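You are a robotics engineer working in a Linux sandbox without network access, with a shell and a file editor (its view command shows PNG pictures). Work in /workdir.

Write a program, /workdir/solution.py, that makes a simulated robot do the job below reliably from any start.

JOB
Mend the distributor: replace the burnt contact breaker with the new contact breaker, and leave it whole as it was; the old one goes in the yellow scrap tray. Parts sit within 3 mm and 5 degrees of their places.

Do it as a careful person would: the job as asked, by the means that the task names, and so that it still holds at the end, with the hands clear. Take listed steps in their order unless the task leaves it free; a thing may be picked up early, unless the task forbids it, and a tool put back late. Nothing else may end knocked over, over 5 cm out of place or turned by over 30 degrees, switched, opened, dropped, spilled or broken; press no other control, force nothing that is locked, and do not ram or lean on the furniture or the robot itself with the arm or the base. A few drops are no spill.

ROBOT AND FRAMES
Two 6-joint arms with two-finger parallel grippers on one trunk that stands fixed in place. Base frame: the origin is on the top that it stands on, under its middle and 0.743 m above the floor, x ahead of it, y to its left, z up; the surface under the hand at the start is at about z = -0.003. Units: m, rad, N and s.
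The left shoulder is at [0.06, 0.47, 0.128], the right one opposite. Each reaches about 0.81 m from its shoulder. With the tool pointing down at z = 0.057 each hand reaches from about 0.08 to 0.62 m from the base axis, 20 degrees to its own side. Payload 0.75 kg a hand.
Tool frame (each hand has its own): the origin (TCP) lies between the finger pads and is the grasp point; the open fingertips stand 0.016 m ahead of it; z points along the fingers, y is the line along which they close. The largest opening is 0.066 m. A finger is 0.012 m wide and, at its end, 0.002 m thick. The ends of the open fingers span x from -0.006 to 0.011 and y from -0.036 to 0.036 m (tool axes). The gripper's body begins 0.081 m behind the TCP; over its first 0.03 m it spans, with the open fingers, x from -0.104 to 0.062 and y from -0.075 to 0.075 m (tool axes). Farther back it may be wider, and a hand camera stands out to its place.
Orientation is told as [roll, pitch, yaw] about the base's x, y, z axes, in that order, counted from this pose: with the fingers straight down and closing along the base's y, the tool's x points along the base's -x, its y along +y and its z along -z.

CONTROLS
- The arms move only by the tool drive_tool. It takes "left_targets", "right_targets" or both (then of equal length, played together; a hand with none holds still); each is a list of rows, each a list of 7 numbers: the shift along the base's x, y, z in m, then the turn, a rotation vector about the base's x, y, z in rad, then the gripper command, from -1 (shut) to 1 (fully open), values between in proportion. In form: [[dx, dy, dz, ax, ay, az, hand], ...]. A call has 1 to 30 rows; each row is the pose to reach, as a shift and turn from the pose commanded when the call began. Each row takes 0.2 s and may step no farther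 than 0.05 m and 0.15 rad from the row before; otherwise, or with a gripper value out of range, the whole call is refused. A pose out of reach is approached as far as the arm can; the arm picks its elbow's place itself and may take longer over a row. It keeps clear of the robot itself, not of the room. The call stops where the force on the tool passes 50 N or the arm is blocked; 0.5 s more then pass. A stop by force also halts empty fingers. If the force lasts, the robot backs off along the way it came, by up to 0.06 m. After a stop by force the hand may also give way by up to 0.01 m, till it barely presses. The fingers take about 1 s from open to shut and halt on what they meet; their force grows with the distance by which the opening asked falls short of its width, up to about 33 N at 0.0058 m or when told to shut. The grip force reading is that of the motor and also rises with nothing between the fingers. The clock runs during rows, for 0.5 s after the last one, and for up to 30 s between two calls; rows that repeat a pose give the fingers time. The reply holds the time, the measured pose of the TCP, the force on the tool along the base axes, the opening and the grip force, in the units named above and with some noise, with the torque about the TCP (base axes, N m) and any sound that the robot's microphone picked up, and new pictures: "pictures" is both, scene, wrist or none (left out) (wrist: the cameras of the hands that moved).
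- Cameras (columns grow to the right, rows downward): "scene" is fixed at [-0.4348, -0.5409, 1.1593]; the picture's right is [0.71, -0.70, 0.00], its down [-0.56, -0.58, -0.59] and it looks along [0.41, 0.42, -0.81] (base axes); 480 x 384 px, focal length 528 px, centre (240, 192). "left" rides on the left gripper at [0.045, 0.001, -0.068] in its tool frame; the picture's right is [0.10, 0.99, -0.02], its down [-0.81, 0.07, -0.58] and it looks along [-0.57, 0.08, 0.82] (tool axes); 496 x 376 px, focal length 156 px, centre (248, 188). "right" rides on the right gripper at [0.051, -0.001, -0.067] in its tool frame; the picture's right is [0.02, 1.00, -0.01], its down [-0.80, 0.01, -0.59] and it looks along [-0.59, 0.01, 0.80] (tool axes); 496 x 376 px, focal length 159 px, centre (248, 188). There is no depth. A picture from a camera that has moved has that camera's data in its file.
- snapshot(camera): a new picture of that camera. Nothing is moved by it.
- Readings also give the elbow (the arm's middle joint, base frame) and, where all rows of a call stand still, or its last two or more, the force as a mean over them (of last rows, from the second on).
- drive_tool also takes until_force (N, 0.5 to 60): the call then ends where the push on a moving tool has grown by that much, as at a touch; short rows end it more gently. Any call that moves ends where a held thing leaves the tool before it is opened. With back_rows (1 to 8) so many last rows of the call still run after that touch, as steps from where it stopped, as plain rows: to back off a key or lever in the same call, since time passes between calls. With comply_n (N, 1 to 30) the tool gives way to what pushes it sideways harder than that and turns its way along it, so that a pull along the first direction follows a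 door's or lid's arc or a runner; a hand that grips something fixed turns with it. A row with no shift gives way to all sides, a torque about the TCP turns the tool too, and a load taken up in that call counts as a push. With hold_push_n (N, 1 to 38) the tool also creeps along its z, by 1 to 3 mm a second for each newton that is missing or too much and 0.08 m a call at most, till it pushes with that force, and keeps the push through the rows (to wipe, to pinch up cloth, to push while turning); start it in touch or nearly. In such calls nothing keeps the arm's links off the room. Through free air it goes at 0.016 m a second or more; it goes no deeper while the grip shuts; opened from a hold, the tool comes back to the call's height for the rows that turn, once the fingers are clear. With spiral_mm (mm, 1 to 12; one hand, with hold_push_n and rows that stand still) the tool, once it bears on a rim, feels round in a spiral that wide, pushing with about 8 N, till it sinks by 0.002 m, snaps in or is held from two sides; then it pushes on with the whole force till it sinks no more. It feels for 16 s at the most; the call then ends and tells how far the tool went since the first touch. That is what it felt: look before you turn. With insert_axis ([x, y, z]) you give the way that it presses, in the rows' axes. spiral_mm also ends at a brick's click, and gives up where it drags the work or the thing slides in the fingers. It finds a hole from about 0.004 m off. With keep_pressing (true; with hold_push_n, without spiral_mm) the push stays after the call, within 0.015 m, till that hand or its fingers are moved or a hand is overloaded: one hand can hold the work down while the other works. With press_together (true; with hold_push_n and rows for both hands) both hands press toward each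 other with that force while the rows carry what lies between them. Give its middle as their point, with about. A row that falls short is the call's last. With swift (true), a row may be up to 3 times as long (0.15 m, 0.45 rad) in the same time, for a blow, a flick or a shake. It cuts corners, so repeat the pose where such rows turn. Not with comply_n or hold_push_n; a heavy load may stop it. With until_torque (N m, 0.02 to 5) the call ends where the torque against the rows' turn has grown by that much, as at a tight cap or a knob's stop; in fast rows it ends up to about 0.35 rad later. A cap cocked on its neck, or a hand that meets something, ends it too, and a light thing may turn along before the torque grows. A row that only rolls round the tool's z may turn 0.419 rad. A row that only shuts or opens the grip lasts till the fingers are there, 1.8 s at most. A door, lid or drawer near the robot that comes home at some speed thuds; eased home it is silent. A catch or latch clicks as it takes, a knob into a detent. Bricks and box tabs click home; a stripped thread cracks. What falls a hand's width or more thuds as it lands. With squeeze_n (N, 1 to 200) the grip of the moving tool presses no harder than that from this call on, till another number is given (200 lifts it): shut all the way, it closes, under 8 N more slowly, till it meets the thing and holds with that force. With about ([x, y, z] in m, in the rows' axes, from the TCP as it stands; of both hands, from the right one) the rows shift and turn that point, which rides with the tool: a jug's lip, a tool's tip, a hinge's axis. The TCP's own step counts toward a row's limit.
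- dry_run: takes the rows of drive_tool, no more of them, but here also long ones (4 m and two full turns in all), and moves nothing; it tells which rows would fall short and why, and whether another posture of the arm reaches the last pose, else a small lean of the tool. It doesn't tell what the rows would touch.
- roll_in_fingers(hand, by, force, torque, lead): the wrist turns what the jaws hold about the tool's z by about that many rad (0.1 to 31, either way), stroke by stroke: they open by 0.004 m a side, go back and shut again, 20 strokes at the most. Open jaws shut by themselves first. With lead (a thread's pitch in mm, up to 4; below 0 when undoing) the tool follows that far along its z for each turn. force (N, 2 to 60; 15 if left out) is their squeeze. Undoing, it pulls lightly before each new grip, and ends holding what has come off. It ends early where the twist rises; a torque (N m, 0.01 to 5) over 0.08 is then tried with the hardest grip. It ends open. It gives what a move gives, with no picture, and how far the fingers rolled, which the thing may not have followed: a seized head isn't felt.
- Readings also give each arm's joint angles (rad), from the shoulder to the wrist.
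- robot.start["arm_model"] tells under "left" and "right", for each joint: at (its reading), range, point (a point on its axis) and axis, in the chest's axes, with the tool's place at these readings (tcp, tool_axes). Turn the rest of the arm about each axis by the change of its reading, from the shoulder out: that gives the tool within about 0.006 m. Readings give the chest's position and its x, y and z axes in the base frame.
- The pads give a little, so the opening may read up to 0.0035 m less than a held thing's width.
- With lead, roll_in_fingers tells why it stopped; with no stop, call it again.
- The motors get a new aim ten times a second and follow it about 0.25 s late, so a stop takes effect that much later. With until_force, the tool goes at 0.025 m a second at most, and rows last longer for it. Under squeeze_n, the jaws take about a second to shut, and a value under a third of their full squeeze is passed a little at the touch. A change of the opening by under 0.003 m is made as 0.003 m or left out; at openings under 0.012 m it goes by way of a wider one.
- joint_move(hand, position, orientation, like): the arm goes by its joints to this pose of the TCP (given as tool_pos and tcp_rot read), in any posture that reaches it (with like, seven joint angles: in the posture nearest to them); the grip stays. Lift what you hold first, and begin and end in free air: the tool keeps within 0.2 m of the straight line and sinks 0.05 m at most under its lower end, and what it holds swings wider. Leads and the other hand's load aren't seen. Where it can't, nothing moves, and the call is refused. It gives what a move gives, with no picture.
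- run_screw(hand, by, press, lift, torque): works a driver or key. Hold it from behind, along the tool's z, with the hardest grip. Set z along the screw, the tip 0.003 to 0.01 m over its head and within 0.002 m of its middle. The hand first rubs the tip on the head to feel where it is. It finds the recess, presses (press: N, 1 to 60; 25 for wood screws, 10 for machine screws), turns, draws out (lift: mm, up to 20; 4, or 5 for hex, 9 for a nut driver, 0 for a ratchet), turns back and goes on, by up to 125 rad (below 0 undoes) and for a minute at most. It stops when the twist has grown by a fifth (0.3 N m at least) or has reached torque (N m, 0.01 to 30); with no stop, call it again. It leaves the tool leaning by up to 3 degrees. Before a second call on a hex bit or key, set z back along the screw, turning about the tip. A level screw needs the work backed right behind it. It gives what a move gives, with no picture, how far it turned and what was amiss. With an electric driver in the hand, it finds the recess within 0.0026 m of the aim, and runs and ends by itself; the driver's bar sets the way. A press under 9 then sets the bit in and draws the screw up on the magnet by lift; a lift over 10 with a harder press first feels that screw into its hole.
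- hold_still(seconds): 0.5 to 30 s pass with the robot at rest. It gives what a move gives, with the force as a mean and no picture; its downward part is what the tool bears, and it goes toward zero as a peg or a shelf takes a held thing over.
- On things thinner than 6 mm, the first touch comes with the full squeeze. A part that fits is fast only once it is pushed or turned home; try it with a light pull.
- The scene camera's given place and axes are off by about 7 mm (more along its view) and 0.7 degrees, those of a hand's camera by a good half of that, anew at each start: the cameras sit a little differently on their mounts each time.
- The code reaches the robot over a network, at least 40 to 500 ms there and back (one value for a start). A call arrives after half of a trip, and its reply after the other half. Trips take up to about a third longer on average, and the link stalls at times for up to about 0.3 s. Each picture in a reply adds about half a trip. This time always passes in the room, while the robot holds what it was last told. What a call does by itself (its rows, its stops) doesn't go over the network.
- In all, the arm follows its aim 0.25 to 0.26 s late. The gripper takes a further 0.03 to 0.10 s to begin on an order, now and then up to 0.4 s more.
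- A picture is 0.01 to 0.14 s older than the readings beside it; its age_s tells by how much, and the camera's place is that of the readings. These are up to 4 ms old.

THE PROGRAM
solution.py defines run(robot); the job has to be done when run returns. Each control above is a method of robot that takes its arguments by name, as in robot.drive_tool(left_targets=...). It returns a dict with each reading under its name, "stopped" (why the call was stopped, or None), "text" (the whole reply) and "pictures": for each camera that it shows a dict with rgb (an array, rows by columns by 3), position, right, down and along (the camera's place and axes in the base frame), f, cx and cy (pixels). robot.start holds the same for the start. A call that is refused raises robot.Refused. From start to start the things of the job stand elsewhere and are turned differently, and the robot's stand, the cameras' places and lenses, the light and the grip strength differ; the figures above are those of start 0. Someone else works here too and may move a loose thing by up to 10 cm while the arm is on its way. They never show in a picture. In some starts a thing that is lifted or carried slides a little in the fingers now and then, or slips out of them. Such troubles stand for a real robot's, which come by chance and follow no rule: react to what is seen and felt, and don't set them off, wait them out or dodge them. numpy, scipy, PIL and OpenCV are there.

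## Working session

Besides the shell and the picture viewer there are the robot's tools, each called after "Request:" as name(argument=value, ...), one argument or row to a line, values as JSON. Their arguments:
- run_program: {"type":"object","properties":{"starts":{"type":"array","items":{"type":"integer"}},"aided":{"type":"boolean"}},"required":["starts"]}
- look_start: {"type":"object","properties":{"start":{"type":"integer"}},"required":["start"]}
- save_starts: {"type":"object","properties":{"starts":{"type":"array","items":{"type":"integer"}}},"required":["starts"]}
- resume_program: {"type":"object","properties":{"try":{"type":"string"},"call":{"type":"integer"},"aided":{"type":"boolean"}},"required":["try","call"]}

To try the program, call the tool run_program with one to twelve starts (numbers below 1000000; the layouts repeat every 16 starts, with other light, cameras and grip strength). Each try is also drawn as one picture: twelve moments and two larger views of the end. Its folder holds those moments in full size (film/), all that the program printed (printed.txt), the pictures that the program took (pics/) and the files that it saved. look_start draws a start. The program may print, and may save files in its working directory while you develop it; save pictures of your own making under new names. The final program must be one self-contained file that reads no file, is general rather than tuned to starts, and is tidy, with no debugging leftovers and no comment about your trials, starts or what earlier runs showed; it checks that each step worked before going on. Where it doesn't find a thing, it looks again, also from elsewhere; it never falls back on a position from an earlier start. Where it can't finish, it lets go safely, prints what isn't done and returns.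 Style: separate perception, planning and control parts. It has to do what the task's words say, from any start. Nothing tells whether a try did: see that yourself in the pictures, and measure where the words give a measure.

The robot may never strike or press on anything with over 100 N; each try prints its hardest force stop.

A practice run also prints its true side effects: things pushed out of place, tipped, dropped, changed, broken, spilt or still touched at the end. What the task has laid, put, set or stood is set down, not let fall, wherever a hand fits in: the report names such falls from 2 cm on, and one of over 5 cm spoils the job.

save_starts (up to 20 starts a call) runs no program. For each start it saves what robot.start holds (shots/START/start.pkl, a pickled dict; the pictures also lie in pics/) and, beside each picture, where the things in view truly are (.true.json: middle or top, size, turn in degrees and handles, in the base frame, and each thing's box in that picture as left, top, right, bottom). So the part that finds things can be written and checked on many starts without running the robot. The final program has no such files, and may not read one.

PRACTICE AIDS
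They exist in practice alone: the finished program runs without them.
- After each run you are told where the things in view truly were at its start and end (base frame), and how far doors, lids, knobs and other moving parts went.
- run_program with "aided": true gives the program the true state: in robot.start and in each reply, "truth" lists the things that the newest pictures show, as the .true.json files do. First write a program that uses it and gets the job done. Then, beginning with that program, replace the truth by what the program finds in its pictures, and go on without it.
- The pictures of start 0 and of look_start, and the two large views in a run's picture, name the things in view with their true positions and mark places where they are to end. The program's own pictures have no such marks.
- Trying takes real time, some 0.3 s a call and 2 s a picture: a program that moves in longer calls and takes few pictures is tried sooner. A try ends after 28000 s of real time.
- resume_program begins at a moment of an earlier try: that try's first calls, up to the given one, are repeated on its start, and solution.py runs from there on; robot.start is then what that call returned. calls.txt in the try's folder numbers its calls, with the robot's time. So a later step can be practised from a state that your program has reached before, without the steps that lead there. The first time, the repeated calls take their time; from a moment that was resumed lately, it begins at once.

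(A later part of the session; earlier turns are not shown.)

View /workdir/view/sc0.png

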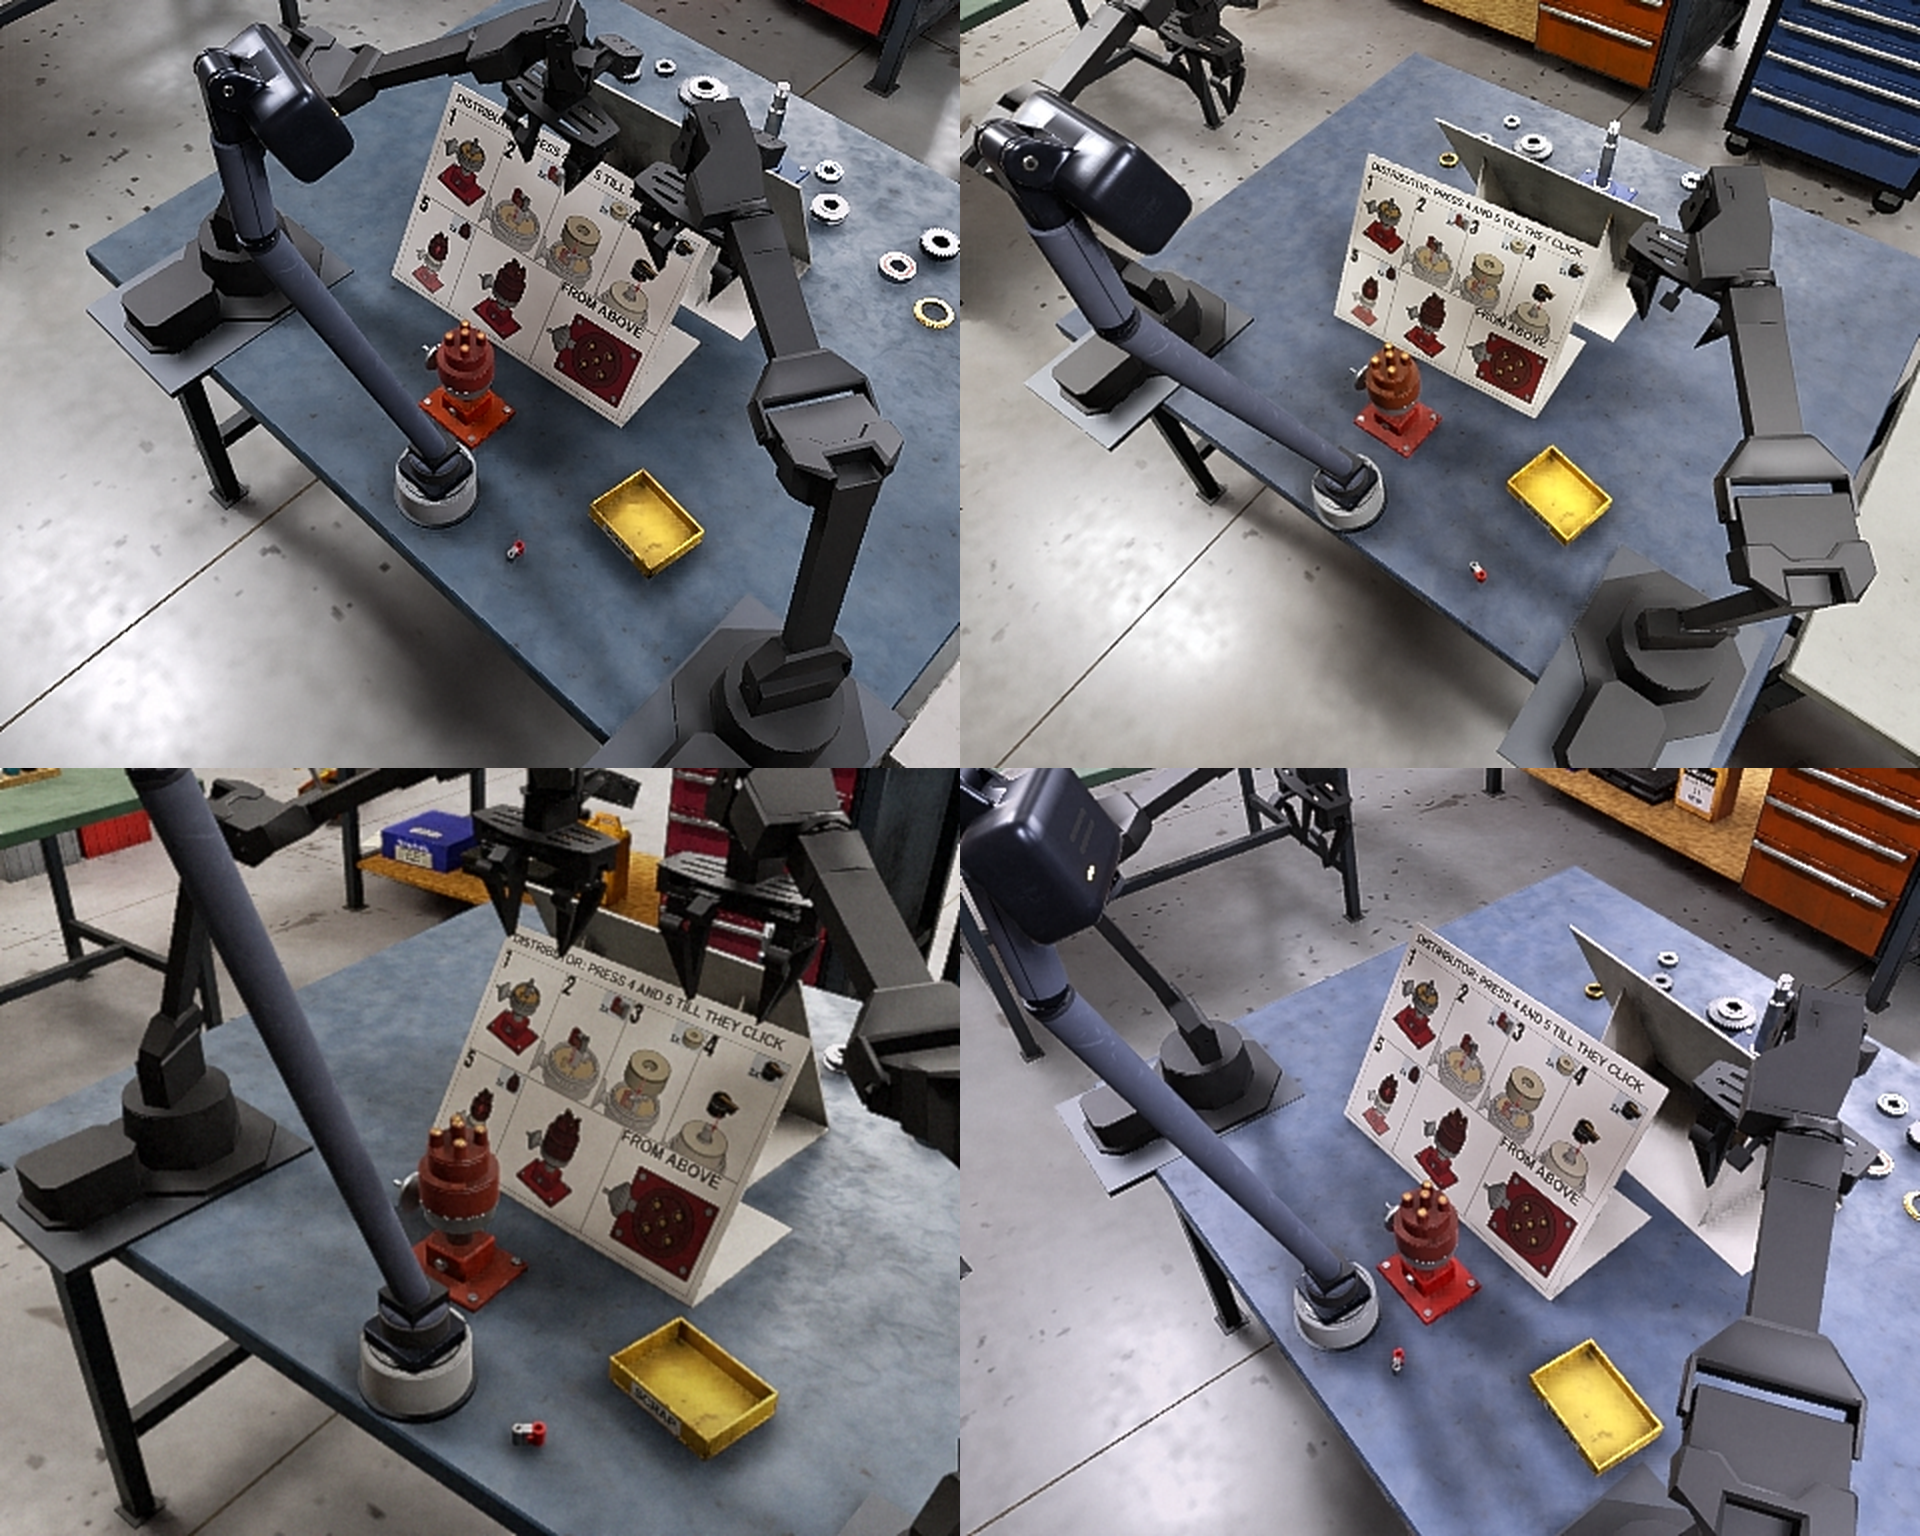

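View /workdir/view/sc2.png

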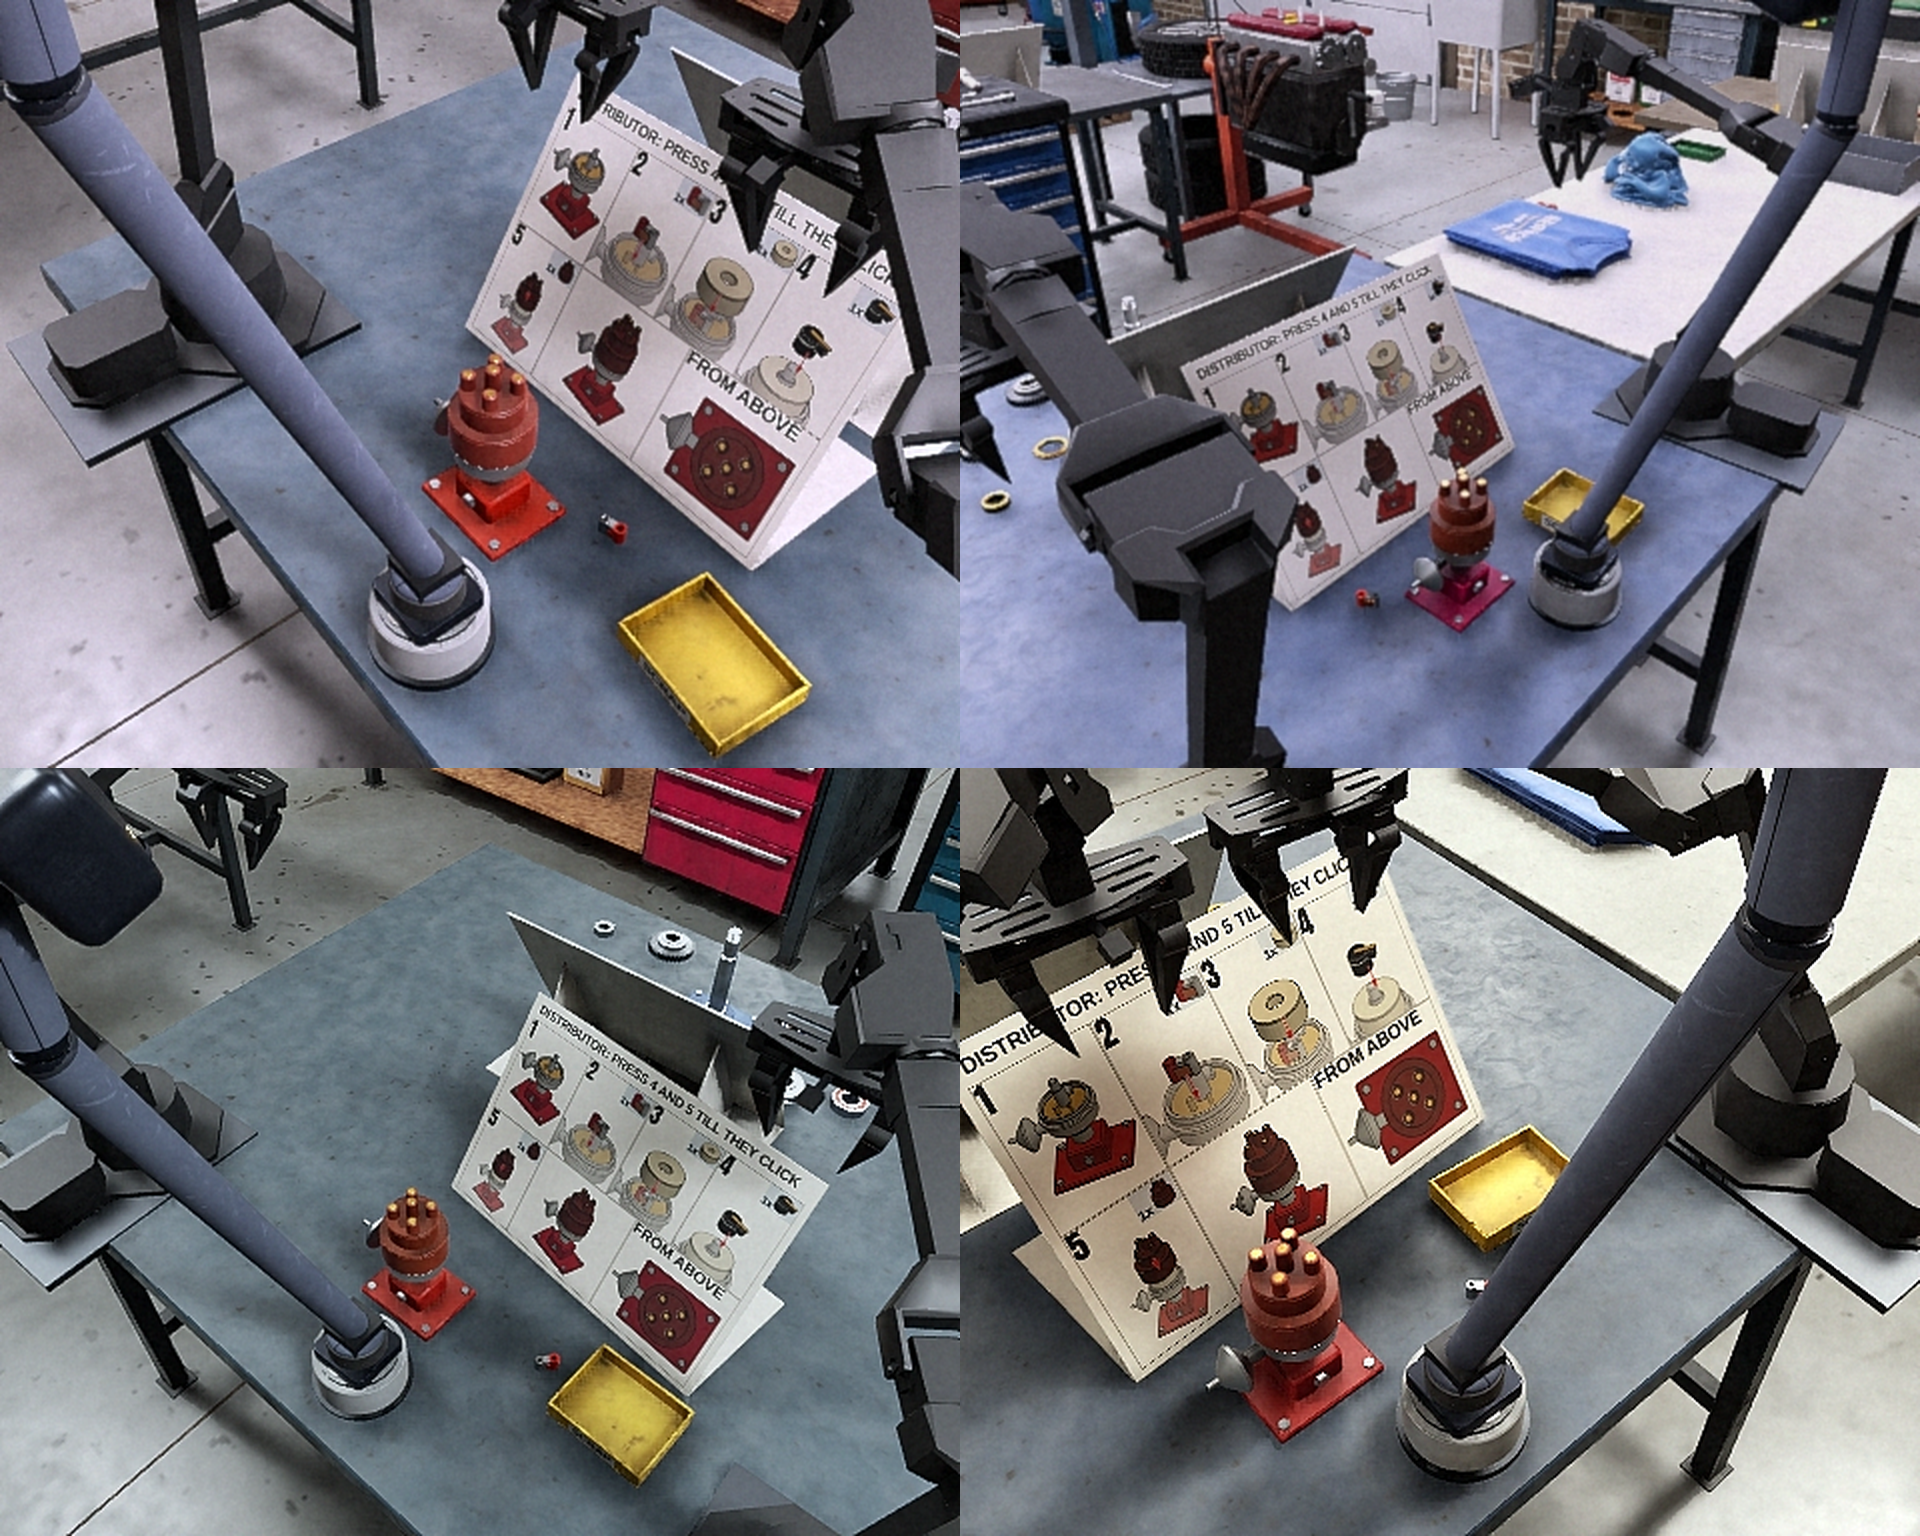

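```bash
cd /workdir && python3 -c "
from PIL import Image
W=Image.new('RGB',(1920,768))
for i,s in enumerate([4,5,6,7,12,13,14,15]):
    W.paste(Image.open(f'shots/{s}/pics/000_scene.png'),((i%4)*480,(i//4)*384))
W.save('view/a.png')
Image.open('shots/11/pics/000_scene.png').crop((0,60,280,350)).resize((1120,1160),Image.LANCZOS).save('view/b.png')
import pickle
for s in range(16):
    d=pickle.load(open(f'shots/{s}/start.pkl','rb'))
    print(s,d['left_tool_pos'],d['left_tcp_rot'],d['right_tool_pos'],d['right_tcp_rot'],d['pictures']['scene']['f'],d['pictures']['left']['f'],d['pictures']['right']['f'],d['chest position'], d['arm_model']['left']['point'][0])
"
```

```text
0 [0.2755, 0.0862, 0.3116] [0.014, 0.007, -0.007] [0.2559, -0.1322, 0.3116] [-0.012, 0.007, 0.004] 527.5 156.4 158.8 [0.0, -0.0, 0.1279] [0.06, 0.47, -0.048]
1 [0.3004, 0.4704, 0.3241] [0.002, 0.014, -0.004] [0.2941, -0.2978, 0.3242] [-0.009, 0.011, 0.001] 352.5 155.8 173.6 [-0.0001, 0.0002, 0.1281] [0.06, 0.47, -0.048]
2 [0.269, 0.1052, 0.3238] [0.014, 0.007, -0.007] [0.269, -0.104, 0.3239] [-0.014, 0.009, 0.006] 527.5 155.2 170.1 [0.0, 0.0001, 0.128] [0.06, 0.47, -0.048]
3 [0.3004, 0.4698, 0.3245] [0.001, 0.012, 0.002] [0.2867, -0.3048, 0.3262] [-0.009, 0.009, -0.005] 420.8 162.0 174.4 [0.0001, 0.0001, 0.1281] [0.06, 0.47, -0.048]
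4 [0.3009, 0.4698, 0.3372] [0.002, 0.014, 0.002] [0.3061, -0.1766, 0.3403] [-0.014, 0.011, 0.003] 471.5 182.1 171.4 [-0.0, -0.0, 0.128] [0.06, 0.47, -0.048]
5 [0.301, 0.4694, 0.334] [0.002, 0.01, -0.004] [0.2961, -0.1937, 0.338] [-0.012, 0.009, 0.004] 404.8 146.0 167.4 [0.0, 0.0001, 0.1281] [0.06, 0.47, -0.048]
6 [0.2633, 0.1197, 0.3327] [0.014, 0.009, -0.005] [0.2704, -0.1006, 0.3322] [-0.014, 0.009, 0.003] 527.5 148.7 171.8 [0.0002, -0.0, 0.128] [0.06, 0.47, -0.048]
7 [0.2752, 0.2232, 0.3218] [0.012, 0.009, -0.001] [0.3005, -0.4702, 0.3243] [-0.001, 0.012, 0.002] 527.5 179.6 145.4 [0.0, 0.0001, 0.1279] [0.06, 0.47, -0.048]
8 [0.298, 0.1904, 0.3201] [0.012, 0.008, -0.004] [0.2778, -0.079, 0.319] [-0.016, 0.009, 0.005] 523.5 165.0 146.2 [0.0, -0.0001, 0.1281] [0.06, 0.47, -0.048]
9 [0.3121, 0.4157, 0.3153] [0.004, 0.01, 0.0] [0.3004, -0.47, 0.3246] [-0.002, 0.012, 0.003] 432.6 160.4 173.6 [0.0, -0.0001, 0.1279] [0.06, 0.47, -0.048]
10 [0.3003, 0.4696, 0.3249] [0.002, 0.012, 0.0] [0.305, -0.2859, 0.3165] [-0.011, 0.01, 0.002] 438.8 154.7 164.8 [-0.0002, 0.0001, 0.1277] [0.06, 0.47, -0.048]
11 [0.266, 0.1132, 0.3144] [0.012, 0.007, -0.004] [0.2765, -0.0826, 0.314] [-0.014, 0.007, 0.004] 527.5 151.6 146.2 [-0.0, -0.0, 0.128] [0.06, 0.47, -0.048]
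12 [0.2753, 0.2216, 0.3131] [0.011, 0.01, -0.002] [0.2763, -0.0838, 0.3115] [-0.016, 0.009, 0.005] 469.5 170.4 182.2 [0.0, 0.0001, 0.1281] [0.06, 0.47, -0.048]
13 [0.3081, 0.1734, 0.312] [0.012, 0.009, -0.004] [0.2682, -0.1058, 0.3116] [-0.014, 0.007, 0.005] 524.0 172.1 151.0 [0.0001, -0.0002, 0.1279] [0.06, 0.47, -0.048]
14 [0.3006, 0.4695, 0.3242] [0.002, 0.014, 0.0] [0.2873, -0.206, 0.315] [-0.011, 0.009, 0.004] 463.0 182.6 166.9 [-0.0, -0.0001, 0.1281] [0.06, 0.47, -0.048]
15 [0.2631, 0.3887, 0.3207] [0.002, 0.009, -0.002] [0.3004, -0.4701, 0.325] [-0.002, 0.01, 0.0] 493.2 156.1 168.4 [-0.0, -0.0001, 0.128] [0.06, 0.47, -0.048]
```

View /workdir/view/a.png

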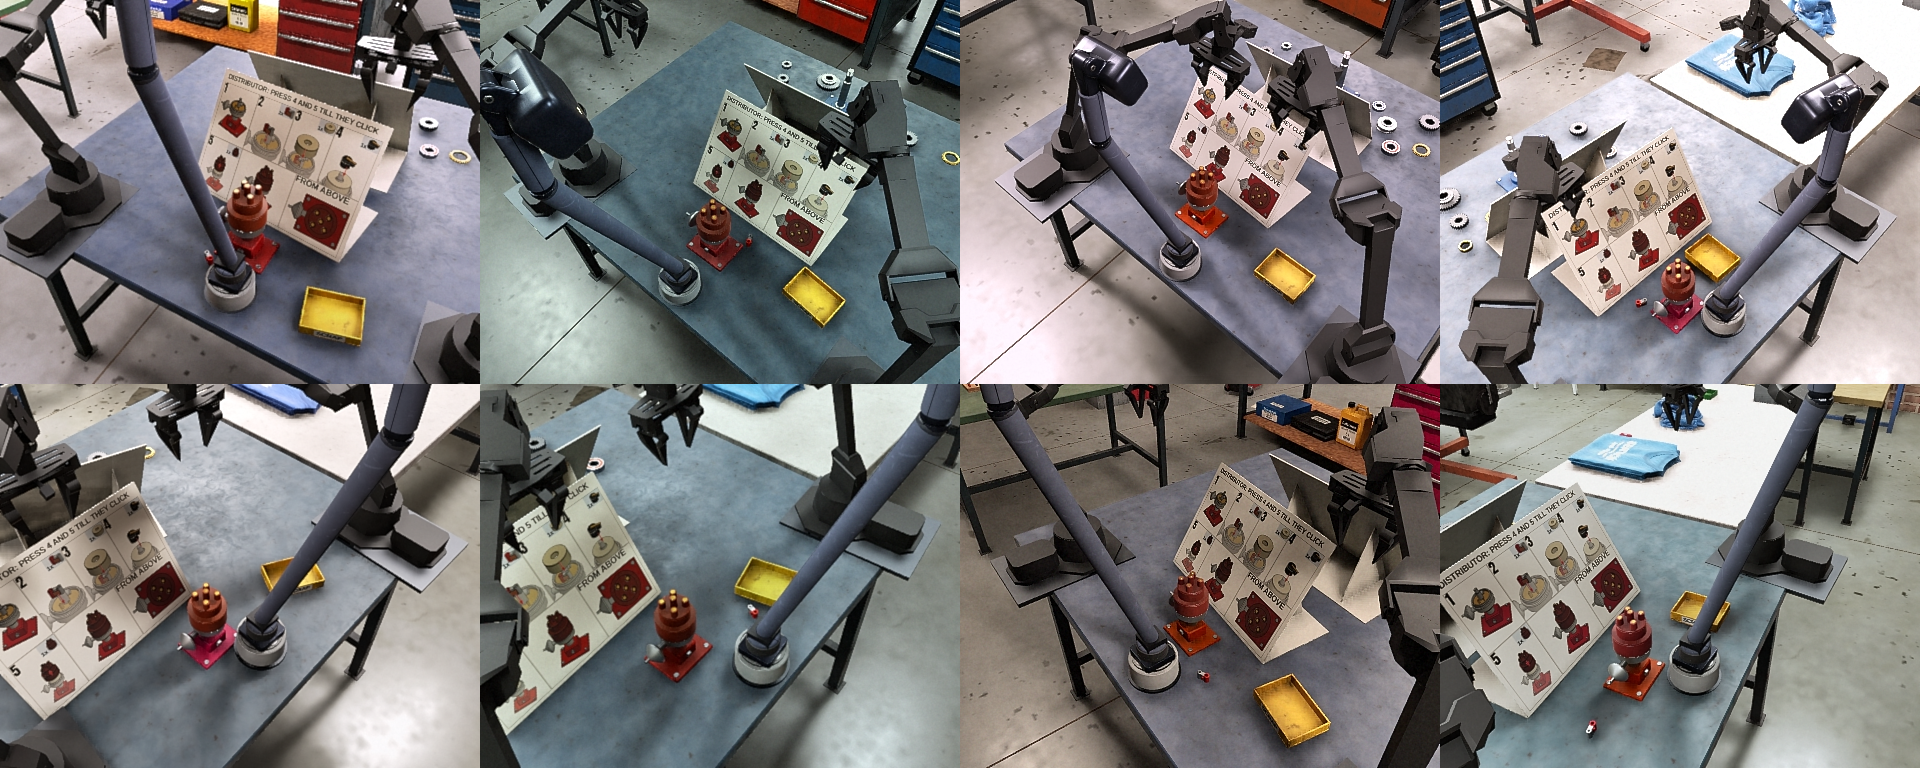

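View /workdir/view/b.png

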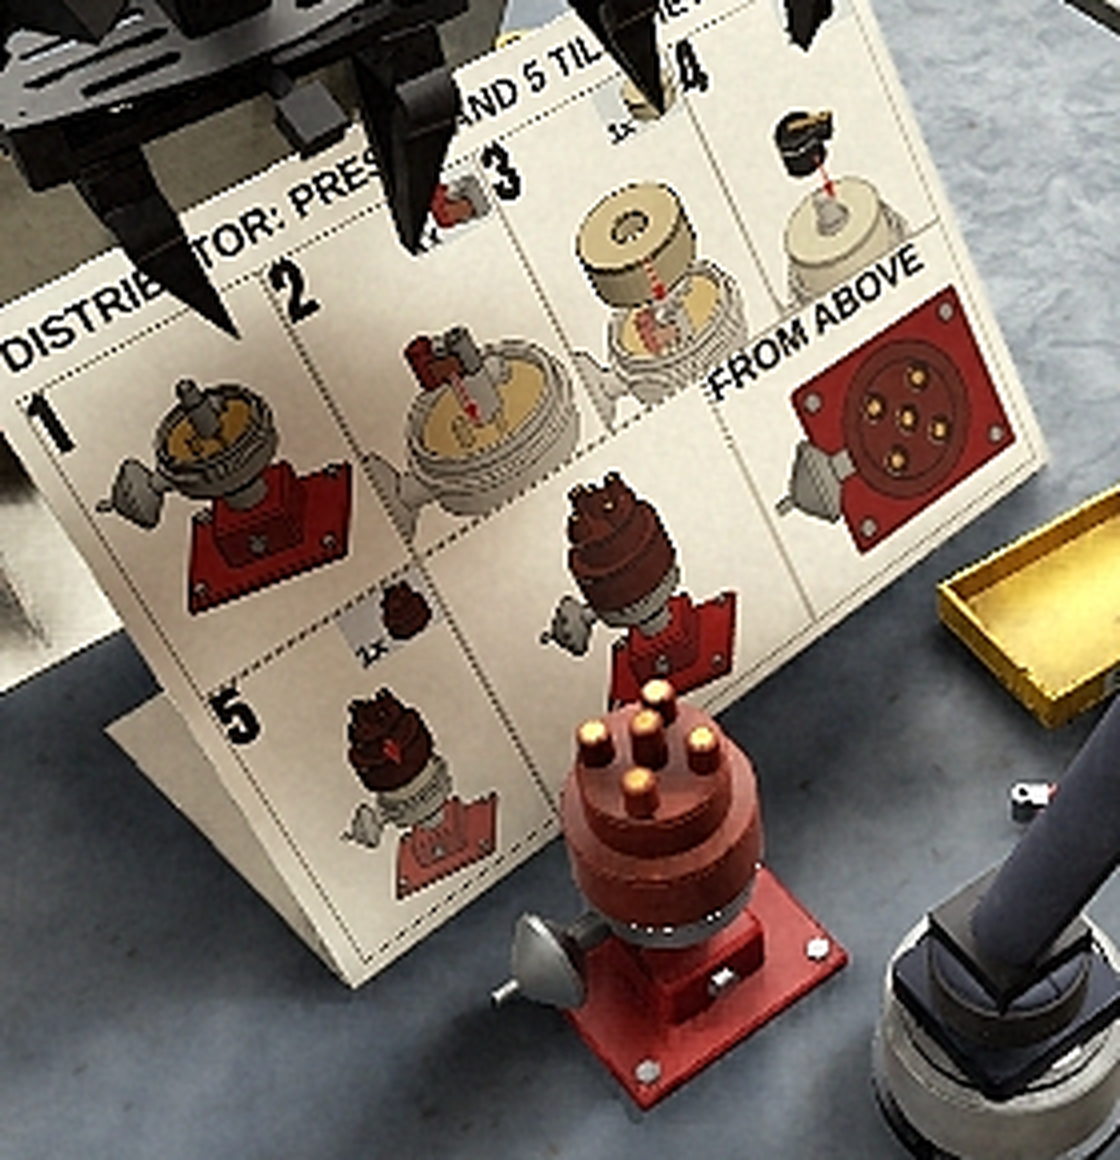

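```bash
cd /workdir && cat > solution.py <<'EOF'
import numpy as np, pickle, os, time
from scipy.spatial.transform import Rotation as Rot
R0=np.diag([-1.,1.,-1.])
LOG=[]
def rot(rpy): return Rot.from_euler('xyz',rpy).as_matrix()@R0
class Arm:
    def __init__(s,robot,h):
        s.r=robot; s.h=h; s.upd(robot.start); s.cp=s.p.copy(); s.cR=s.R.copy(); s.g=1.
    def upd(s,d):
        s.d=d; s.p=np.array(d[s.h+'_tool_pos']); s.R=rot(d[s.h+'_tcp_rot']); LOG.append(d)
    def go(s,p,R=None,g=None,step=0.03,pics='none',**k):
        p=np.array(p,float); R=s.cR if R is None else R
        if g is not None: s.g=g
        dp=p-s.cp; w=Rot.from_matrix(R@s.cR.T).as_rotvec()
        n=int(max(1,np.ceil(np.linalg.norm(dp)/step),np.ceil(np.linalg.norm(w)/0.12)))
        rows=[[*map(float,dp*(i+1)/n),*map(float,w*(i+1)/n),s.g] for i in range(n)]
        t=time.time()
        d=s.r.drive_tool(**{s.h+'_targets':rows},pictures=pics,**k)
        s.cp=p; s.cR=R; s.upd(d)
        print(s.h,'t',d['time_s'],'real %.1f'%(time.time()-t),'cmd',p.round(4),'err',((s.p-p)*1000).round(1),np.degrees(Rot.from_matrix(s.R@R.T).as_rotvec()).round(1),'F',d[s.h+'_contact_force'],d['stopped'])
        return d
def run(robot):
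    print(os.getcwd(), os.listdir('.'))
    T={t['name']:t for t in robot.start['truth']}
    c=np.array(T['distributor cap']['centre']); top=T['distributor cap']['foot_top_z'][1]
    L=Arm(robot,'left'); A=Arm(robot,'right')
    L.go([0.25,0.42,0.33],rot([0,0,0]))
    d=A.go([c[0],c[1],0.32],rot([0,0,0]),pics='both')
    print(d['text']); print(d.keys()); print(d['truth'])
    A.go([c[0],c[1],top+0.08],pics='wrist')
    A.go([c[0],c[1],top+0.035],pics='both')
    for i in range(6): A.go(A.cp+[0.001,0,0])
    for i in range(6): A.go(A.cp+[0,0.001,0])
    for i in range(6): A.go(A.cp+[0,0,0.001])
    for i in range(6): A.go(A.cp+[-0.001,-0.001,-0.001])
    A.go(A.cp,g=-1,pics='wrist')
    A.go(A.cp,g=0,pics='wrist')
    A.go([c[0],c[1],top+0.035],rot([0,0,0.8]),g=1,pics='both')
    A.go([c[0],c[1],top+0.035],rot([0,0,1.57]),g=1,pics='both')
    A.go([c[0],c[1]-0.1,top+0.035],pics='wrist')
    A.go([c[0],c[1]-0.1,top-0.03],pics='wrist')
    A.go([c[0],c[1]-0.1,top-0.08],pics='wrist')
    b=np.array(T['contact breaker']['centre'])
    A.go([c[0],b[1],0.12])
    A.go([b[0],b[1]-0.02,0.1],pics='both')
    d=A.go([b[0],b[1]-0.02,0.05],pics='wrist')
    print(d['text'])
    pickle.dump(LOG,open('log.pkl','wb'))
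EOF
```

```text
(no output)
```

Request:
run_program(
  starts=[0],
  aided=true,
)

```text
start 0: the program ran to its end; ended at 47 s after 38 calls; force stops 0; side effects: none; picture: runs/002_start0/film.png
truly, at the start (base frame, m): contact breaker middle [0.006, -0.133, 0.005], turned -175.0 degrees; distributor cap middle [0.114, 0.064, 0.123], turned -89.0 degrees; yellow scrap tray top [0.147, -0.219, 0.001], turned -98.0 degrees; distributor leaflet middle [0.314, 0.116, 0.128], turned -85.0 degrees; scrap tray middle [0.147, -0.219, 0.01], turned -98.0 degrees; mainshaft leaflet middle [0.549, 0.095, 0.128], turned 95.0 degrees
truly, at the end (base frame, m): contact breaker middle [0.006, -0.133, 0.005], turned -175.0 degrees; distributor cap middle [0.114, 0.064, 0.123], turned -89.0 degrees; scrap tray middle [0.147, -0.219, 0.01], turned -98.0 degrees; distributor leaflet middle [0.314, 0.116, 0.128], turned -85.0 degrees
0.3  0.1  0.3] F [0.6, 0.2, 1.3] None
right t 26.3 real 0.4 cmd [0.118 0.068 0.202] err [ 62.3 -86.   -6. ] [-0.5  0.2  0.3] F [1.5, 4.9, 2.6] None
right t 27.3 real 0.5 cmd [0.117 0.067 0.201] err [ 62.4 -86.5  -9.8] [-0.9  0.3  0.3] F [3.1, 7.7, 2.1] None
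right t 28.2 real 0.4 cmd [0.116 0.066 0.2  ] err [ 62.6 -86.3 -12.4] [-1.2  0.4  0.3] F [3.0, 9.3, 2.0] None
right t 29.1 real 0.4 cmd [0.115 0.065 0.199] err [ 62.8 -85.7 -12.7] [-1.3  0.4  0.3] F [3.1, 9.6, 2.8] None
right t 30.1 real 0.4 cmd [0.114 0.064 0.198] err [ 62.3 -86.1 -11.8] [-1.3  0.4  0.3] F [2.7, 9.8, 2.3] None
right t 31.8 real 1.1 cmd [0.114 0.064 0.198] err [ 61.8 -86.2 -12.4] [-1.   0.3  0.2] F [2.7, 9.7, 2.2] None
right t 33.4 real 1.0 cmd [0.114 0.064 0.198] err [ 62.2 -87.6 -12.6] [-1.3  0.2  0.2] F [1.1, 1.3, -1.0] None
right t 35.6 real 1.6 cmd [0.114 0.064 0.198] err [ 59.7 -86.9 -12.5] [-1.2  0.8  0.2] F [-0.1, -0.6, -3.1] None
right t 38.0 real 1.5 cmd [0.114 0.064 0.198] err [ 59.2 -87.3 -10.3] [-1.2  1.1 -0.2] F [-0.4, -0.6, -1.7] None
right t 39.7 real 1.0 cmd [ 0.114 -0.036  0.198] err [ 61.2 -84.8  -6.3] [-1.1  1.2 -0.2] F [2.2, 6.0, 0.9] None
right t 41.2 real 1.0 cmd [ 0.114 -0.036  0.133] err [ 60.3 -87.9   1.4] [ 0.   0.8 -0.1] F [0.2, 1.4, 1.5] None
right t 42.4 real 0.7 cmd [ 0.114 -0.036  0.083] err [ 60.1 -89.3   0.4] [-0.1  0.8 -0.1] F [0.3, 0.7, 2.3] None
right t 44.0 real 0.7 cmd [ 0.114 -0.133  0.12 ] err [ 60.9 -86.4  -1.8] [-0.3  1.  -0.2] F [1.5, 5.5, -0.2] None
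right t 45.5 real 1.2 cmd [ 0.006 -0.153  0.1  ] err [ 60.9 -88.4  -1. ] [-0.6  0.7 -0.1] F [0.8, 5.4, 0.5] None
right t 46.9 real 0.8 cmd [ 0.006 -0.153  0.05 ] err [ 60.5 -88.4   3.2] [ 0.1  0.6 -0.2] F [1.0, 0.5, 3.4] None
time_s: 46.9
left_tool_pos: [0.2488, 0.4204, 0.3351]
left_tcp_rot: [-0.012, 0.002, 0.0]
left_contact_force: [2.1, -0.8, 2.0]
left_moment: [0.02, -0.18, 0.0]
left_gripper_width: 0.066
left_finger_force: 0.1
left_joint angles: [0.244, -0.471, 0.0, 1.658, 0.014, 1.955, 0.25]
left_elbow: [-0.0211, 0.4899, 0.4221]
right_tool_pos: [0.0665, -0.2414, 0.0532]
right_tcp_rot: [0.011, -0.002, 1.567]
right_contact_force: [1.0, 0.5, 3.4]
right_moment: [-0.14, -0.05, 0.02]
right_gripper_width: 0.066
right_finger_force: 0.1
right_joint angles: [1.534, -0.232, 0.0, 2.45, 0.014, 0.923, -0.044]
right_elbow: [0.0599, -0.481, 0.4341]
right joints allow a turn about the tool's z of: [2.967, -2.967]
chest position: [0.0, -0.0, 0.1279]
chest axes: [[1.0, 0.0, 0.0], [0.0, 1.0, 0.0], [0.0, 0.0, 1.0]]
```

```bash
cd /workdir && ls runs/002_start0 runs/002_start0/pics | head -70 | tr '\n' ' '; head -c 3500 runs/002_start0/printed.txt; head -5 runs/002_start0/calls.txt | cut -c1-300
```

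```text
runs/002_start0: calls.txt film film.png log.pkl pics printed.txt solution.py  runs/002_start0/pics: 000_left.json 000_left.png 000_right.json 000_right.png 000_scene.json 000_scene.png 002_right.json 002_right.png 002_scene.json 002_scene.png 003_right.json 003_right.png 004_right.json 004_right.png 004_scene.json 004_scene.png 033_right.json 033_right.png 034_right.json 034_right.png 035_right.json 035_right.png 035_scene.json 035_scene.png 036_right.json 036_right.png 036_scene.json 036_scene.png 037_right.json 037_right.png 038_right.json 038_right.png 039_right.json 039_right.png 042_right.json 042_right.png 042_scene.json 042_scene.png 043_right.json 043_right.png /workdir/runs/002_start0 ['.link', 'solution.py', 'printed.txt', 'pics']
left t 3.0 real 1.4 cmd [0.25 0.42 0.33] err [-0.5 -0.1  5.3] [-0.6 -0.2 -0. ] F [2.5, -0.8, 3.5] None
right t 5.0 real 1.3 cmd [0.114 0.064 0.32 ] err [ 61.6 -82.5  -4.7] [ 0.7 -0.2  0.5] F [-1.6, -8.3, -7.3] None
time_s: 5.0
left_tool_pos: [0.2489, 0.4204, 0.3351]
left_tcp_rot: [-0.012, 0.0, 0.0]
left_contact_force: [2.2, -1.9, 1.8]
left_moment: [-0.03, -0.18, 0.02]
left_gripper_width: 0.066
left_finger_force: 0.0
left_joint angles: [0.246, -0.471, 0.0, 1.658, 0.014, 1.953, 0.25]
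left_elbow: [-0.0211, 0.4899, 0.4221]
right_tool_pos: [0.1756, -0.0185, 0.3153]
right_tcp_rot: [0.012, -0.003, 0.009]
right_contact_force: [-1.6, -8.3, -7.3]
right_moment: [0.97, -0.23, 0.02]
right_gripper_width: 0.066
right_finger_force: 0.1
right_joint angles: [1.319, 0.6, 0.0, 0.353, 0.0, 2.175, 1.312]
right_elbow: [0.1139, -0.2579, 0.342]
right hand out of reach, approached as far as the arm can: row 6 (row 6: joint 5 at its end (1 is at the shoulder); short by 0.024 m and 0.0 rad)
right joints allow a turn about the tool's z of: [1.745, -4.363]
chest position: [0.0, -0.0, 0.1279]
chest axes: [[1.0, 0.0, 0.0], [0.0, 1.0, 0.0], [0.0, 0.0, 1.0]]
dict_keys(['stopped', 'text', 'time_s', 'left_tool_pos', 'left_tcp_rot', 'left_contact_force', 'left_moment', 'left_gripper_width', 'left_finger_force', 'left_joint angles', 'left_elbow', 'right_tool_pos', 'right_tcp_rot', 'right_contact_force', 'right_moment', 'right_gripper_width', 'right_finger_force', 'right_joint angles', 'right_elbow', 'right hand out of reach, approached as far as the arm can', "right joints allow a turn about the tool's z of", 'chest position', 'chest axes', 'truth', 'pictures'])
[{'name': 'contact breaker', 'centre': [0.006, -0.133, 0.005], 'size': [0.026, 0.012, 0.017], 'yaw': -175.0, 'tilt': 0, 'foot_top_z': [-0.003, 0.013]}, {'name': 'distributor cap', 'centre': [0.114, 0.064, 0.123], 'size': [0.075, 0.075, 0.078], 'yaw': -89.0, 'tilt': 0, 'foot_top_z': [0.084, 0.163]}, {'name': 'yellow scrap tray', 'top': [0.147, -0.219, 0.001], 'size': [0.102, 0.078], 'yaw': -98.0}, {'name': 'distributor leaflet', 'centre': [0.314, 0.116, 0.128], 'size': [0.416, 0.191, 0.263], 'yaw': -85.0, 'tilt': 0, 'foot_top_z': [-0.003, 0.259]}, {'name': 'scrap tray', 'centre': [0.147, -0.219, 0.01], 'size': [0.111, 0.088, 0.026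], 'yaw': -98.0, 'tilt': 0, 'foot_top_z': [-0.003, 0.023]}]
right t 6.5 real 0.9 cmd [0.114 0.064 0.243] err [ 61.1 -84.2 -13.6] [-1.3  0.4  0.3] F [2.9, 11.0, 3.6] None
right t 7.7 real 0.9 cmd [0.114 0.064 0.198] err [ 60.6 -86.4 -13. ] [-1.3  0.4  0.2] F [2.3, 10.1, 1.4] None
right t 8.8 real 0.5 cmd [0.115 0.064 0.198] err [ 59.7 -86.4 -13.4] [-1.3  0.4  0.2] F [2.0, 6.9, 0.4] None
right t 9.8 real 0.4 cmd [0.116 0.064 0.198] err [ 59.3 -86.5 -13.4] [-1.3  0.4  0.3] F [2.8, 9.0, 2.0] None
right t 10.7 real 0.4 cmd [0.117 0.064 0.198] err [ 59.1 -86.9 -13.6] [-1.3  0.4  0.3] F [2.6, 7.5, 1.4] None
right t 11.6 real 0.4 cmd [0.118 0.064 0.198] err [ 59.5 -87.2 -13.3] [-1.3  0.4  0.3] F [-0.4, 1.6, -2.4] None
right t 12.5 real 0.4 cmd [0.119 0.064 0.198] err [ 58.8 -87.2 -13.1] [-1.3  0.4  0.3] F [-0.9, -1.3, -2.5] None
right t 13.4 real 0.4 cmd [0.12  0.064 0.198] err [ 58.8 -87.  -12.7] [-1.1  0.3  0.3] F [-1.5, -2.8, -3.4] None
right t 14.4 real 0.5 cmd [0.12  0.065 0.198] err [ 59.1 -87.8 -12.3] [-1.   0.3  0.3] F [-1.5, -2.9, -3.3] None
right t 15.3 real 0.4 cmd [0.12  0.066 0.198] err [ 59.2 -87.9  -9.6] [-0.8  01 3.0 s drive_tool
2 5.0 s drive_tool
3 6.5 s drive_tool
4 7.7 s drive_tool
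5 8.8 s drive_tool
```

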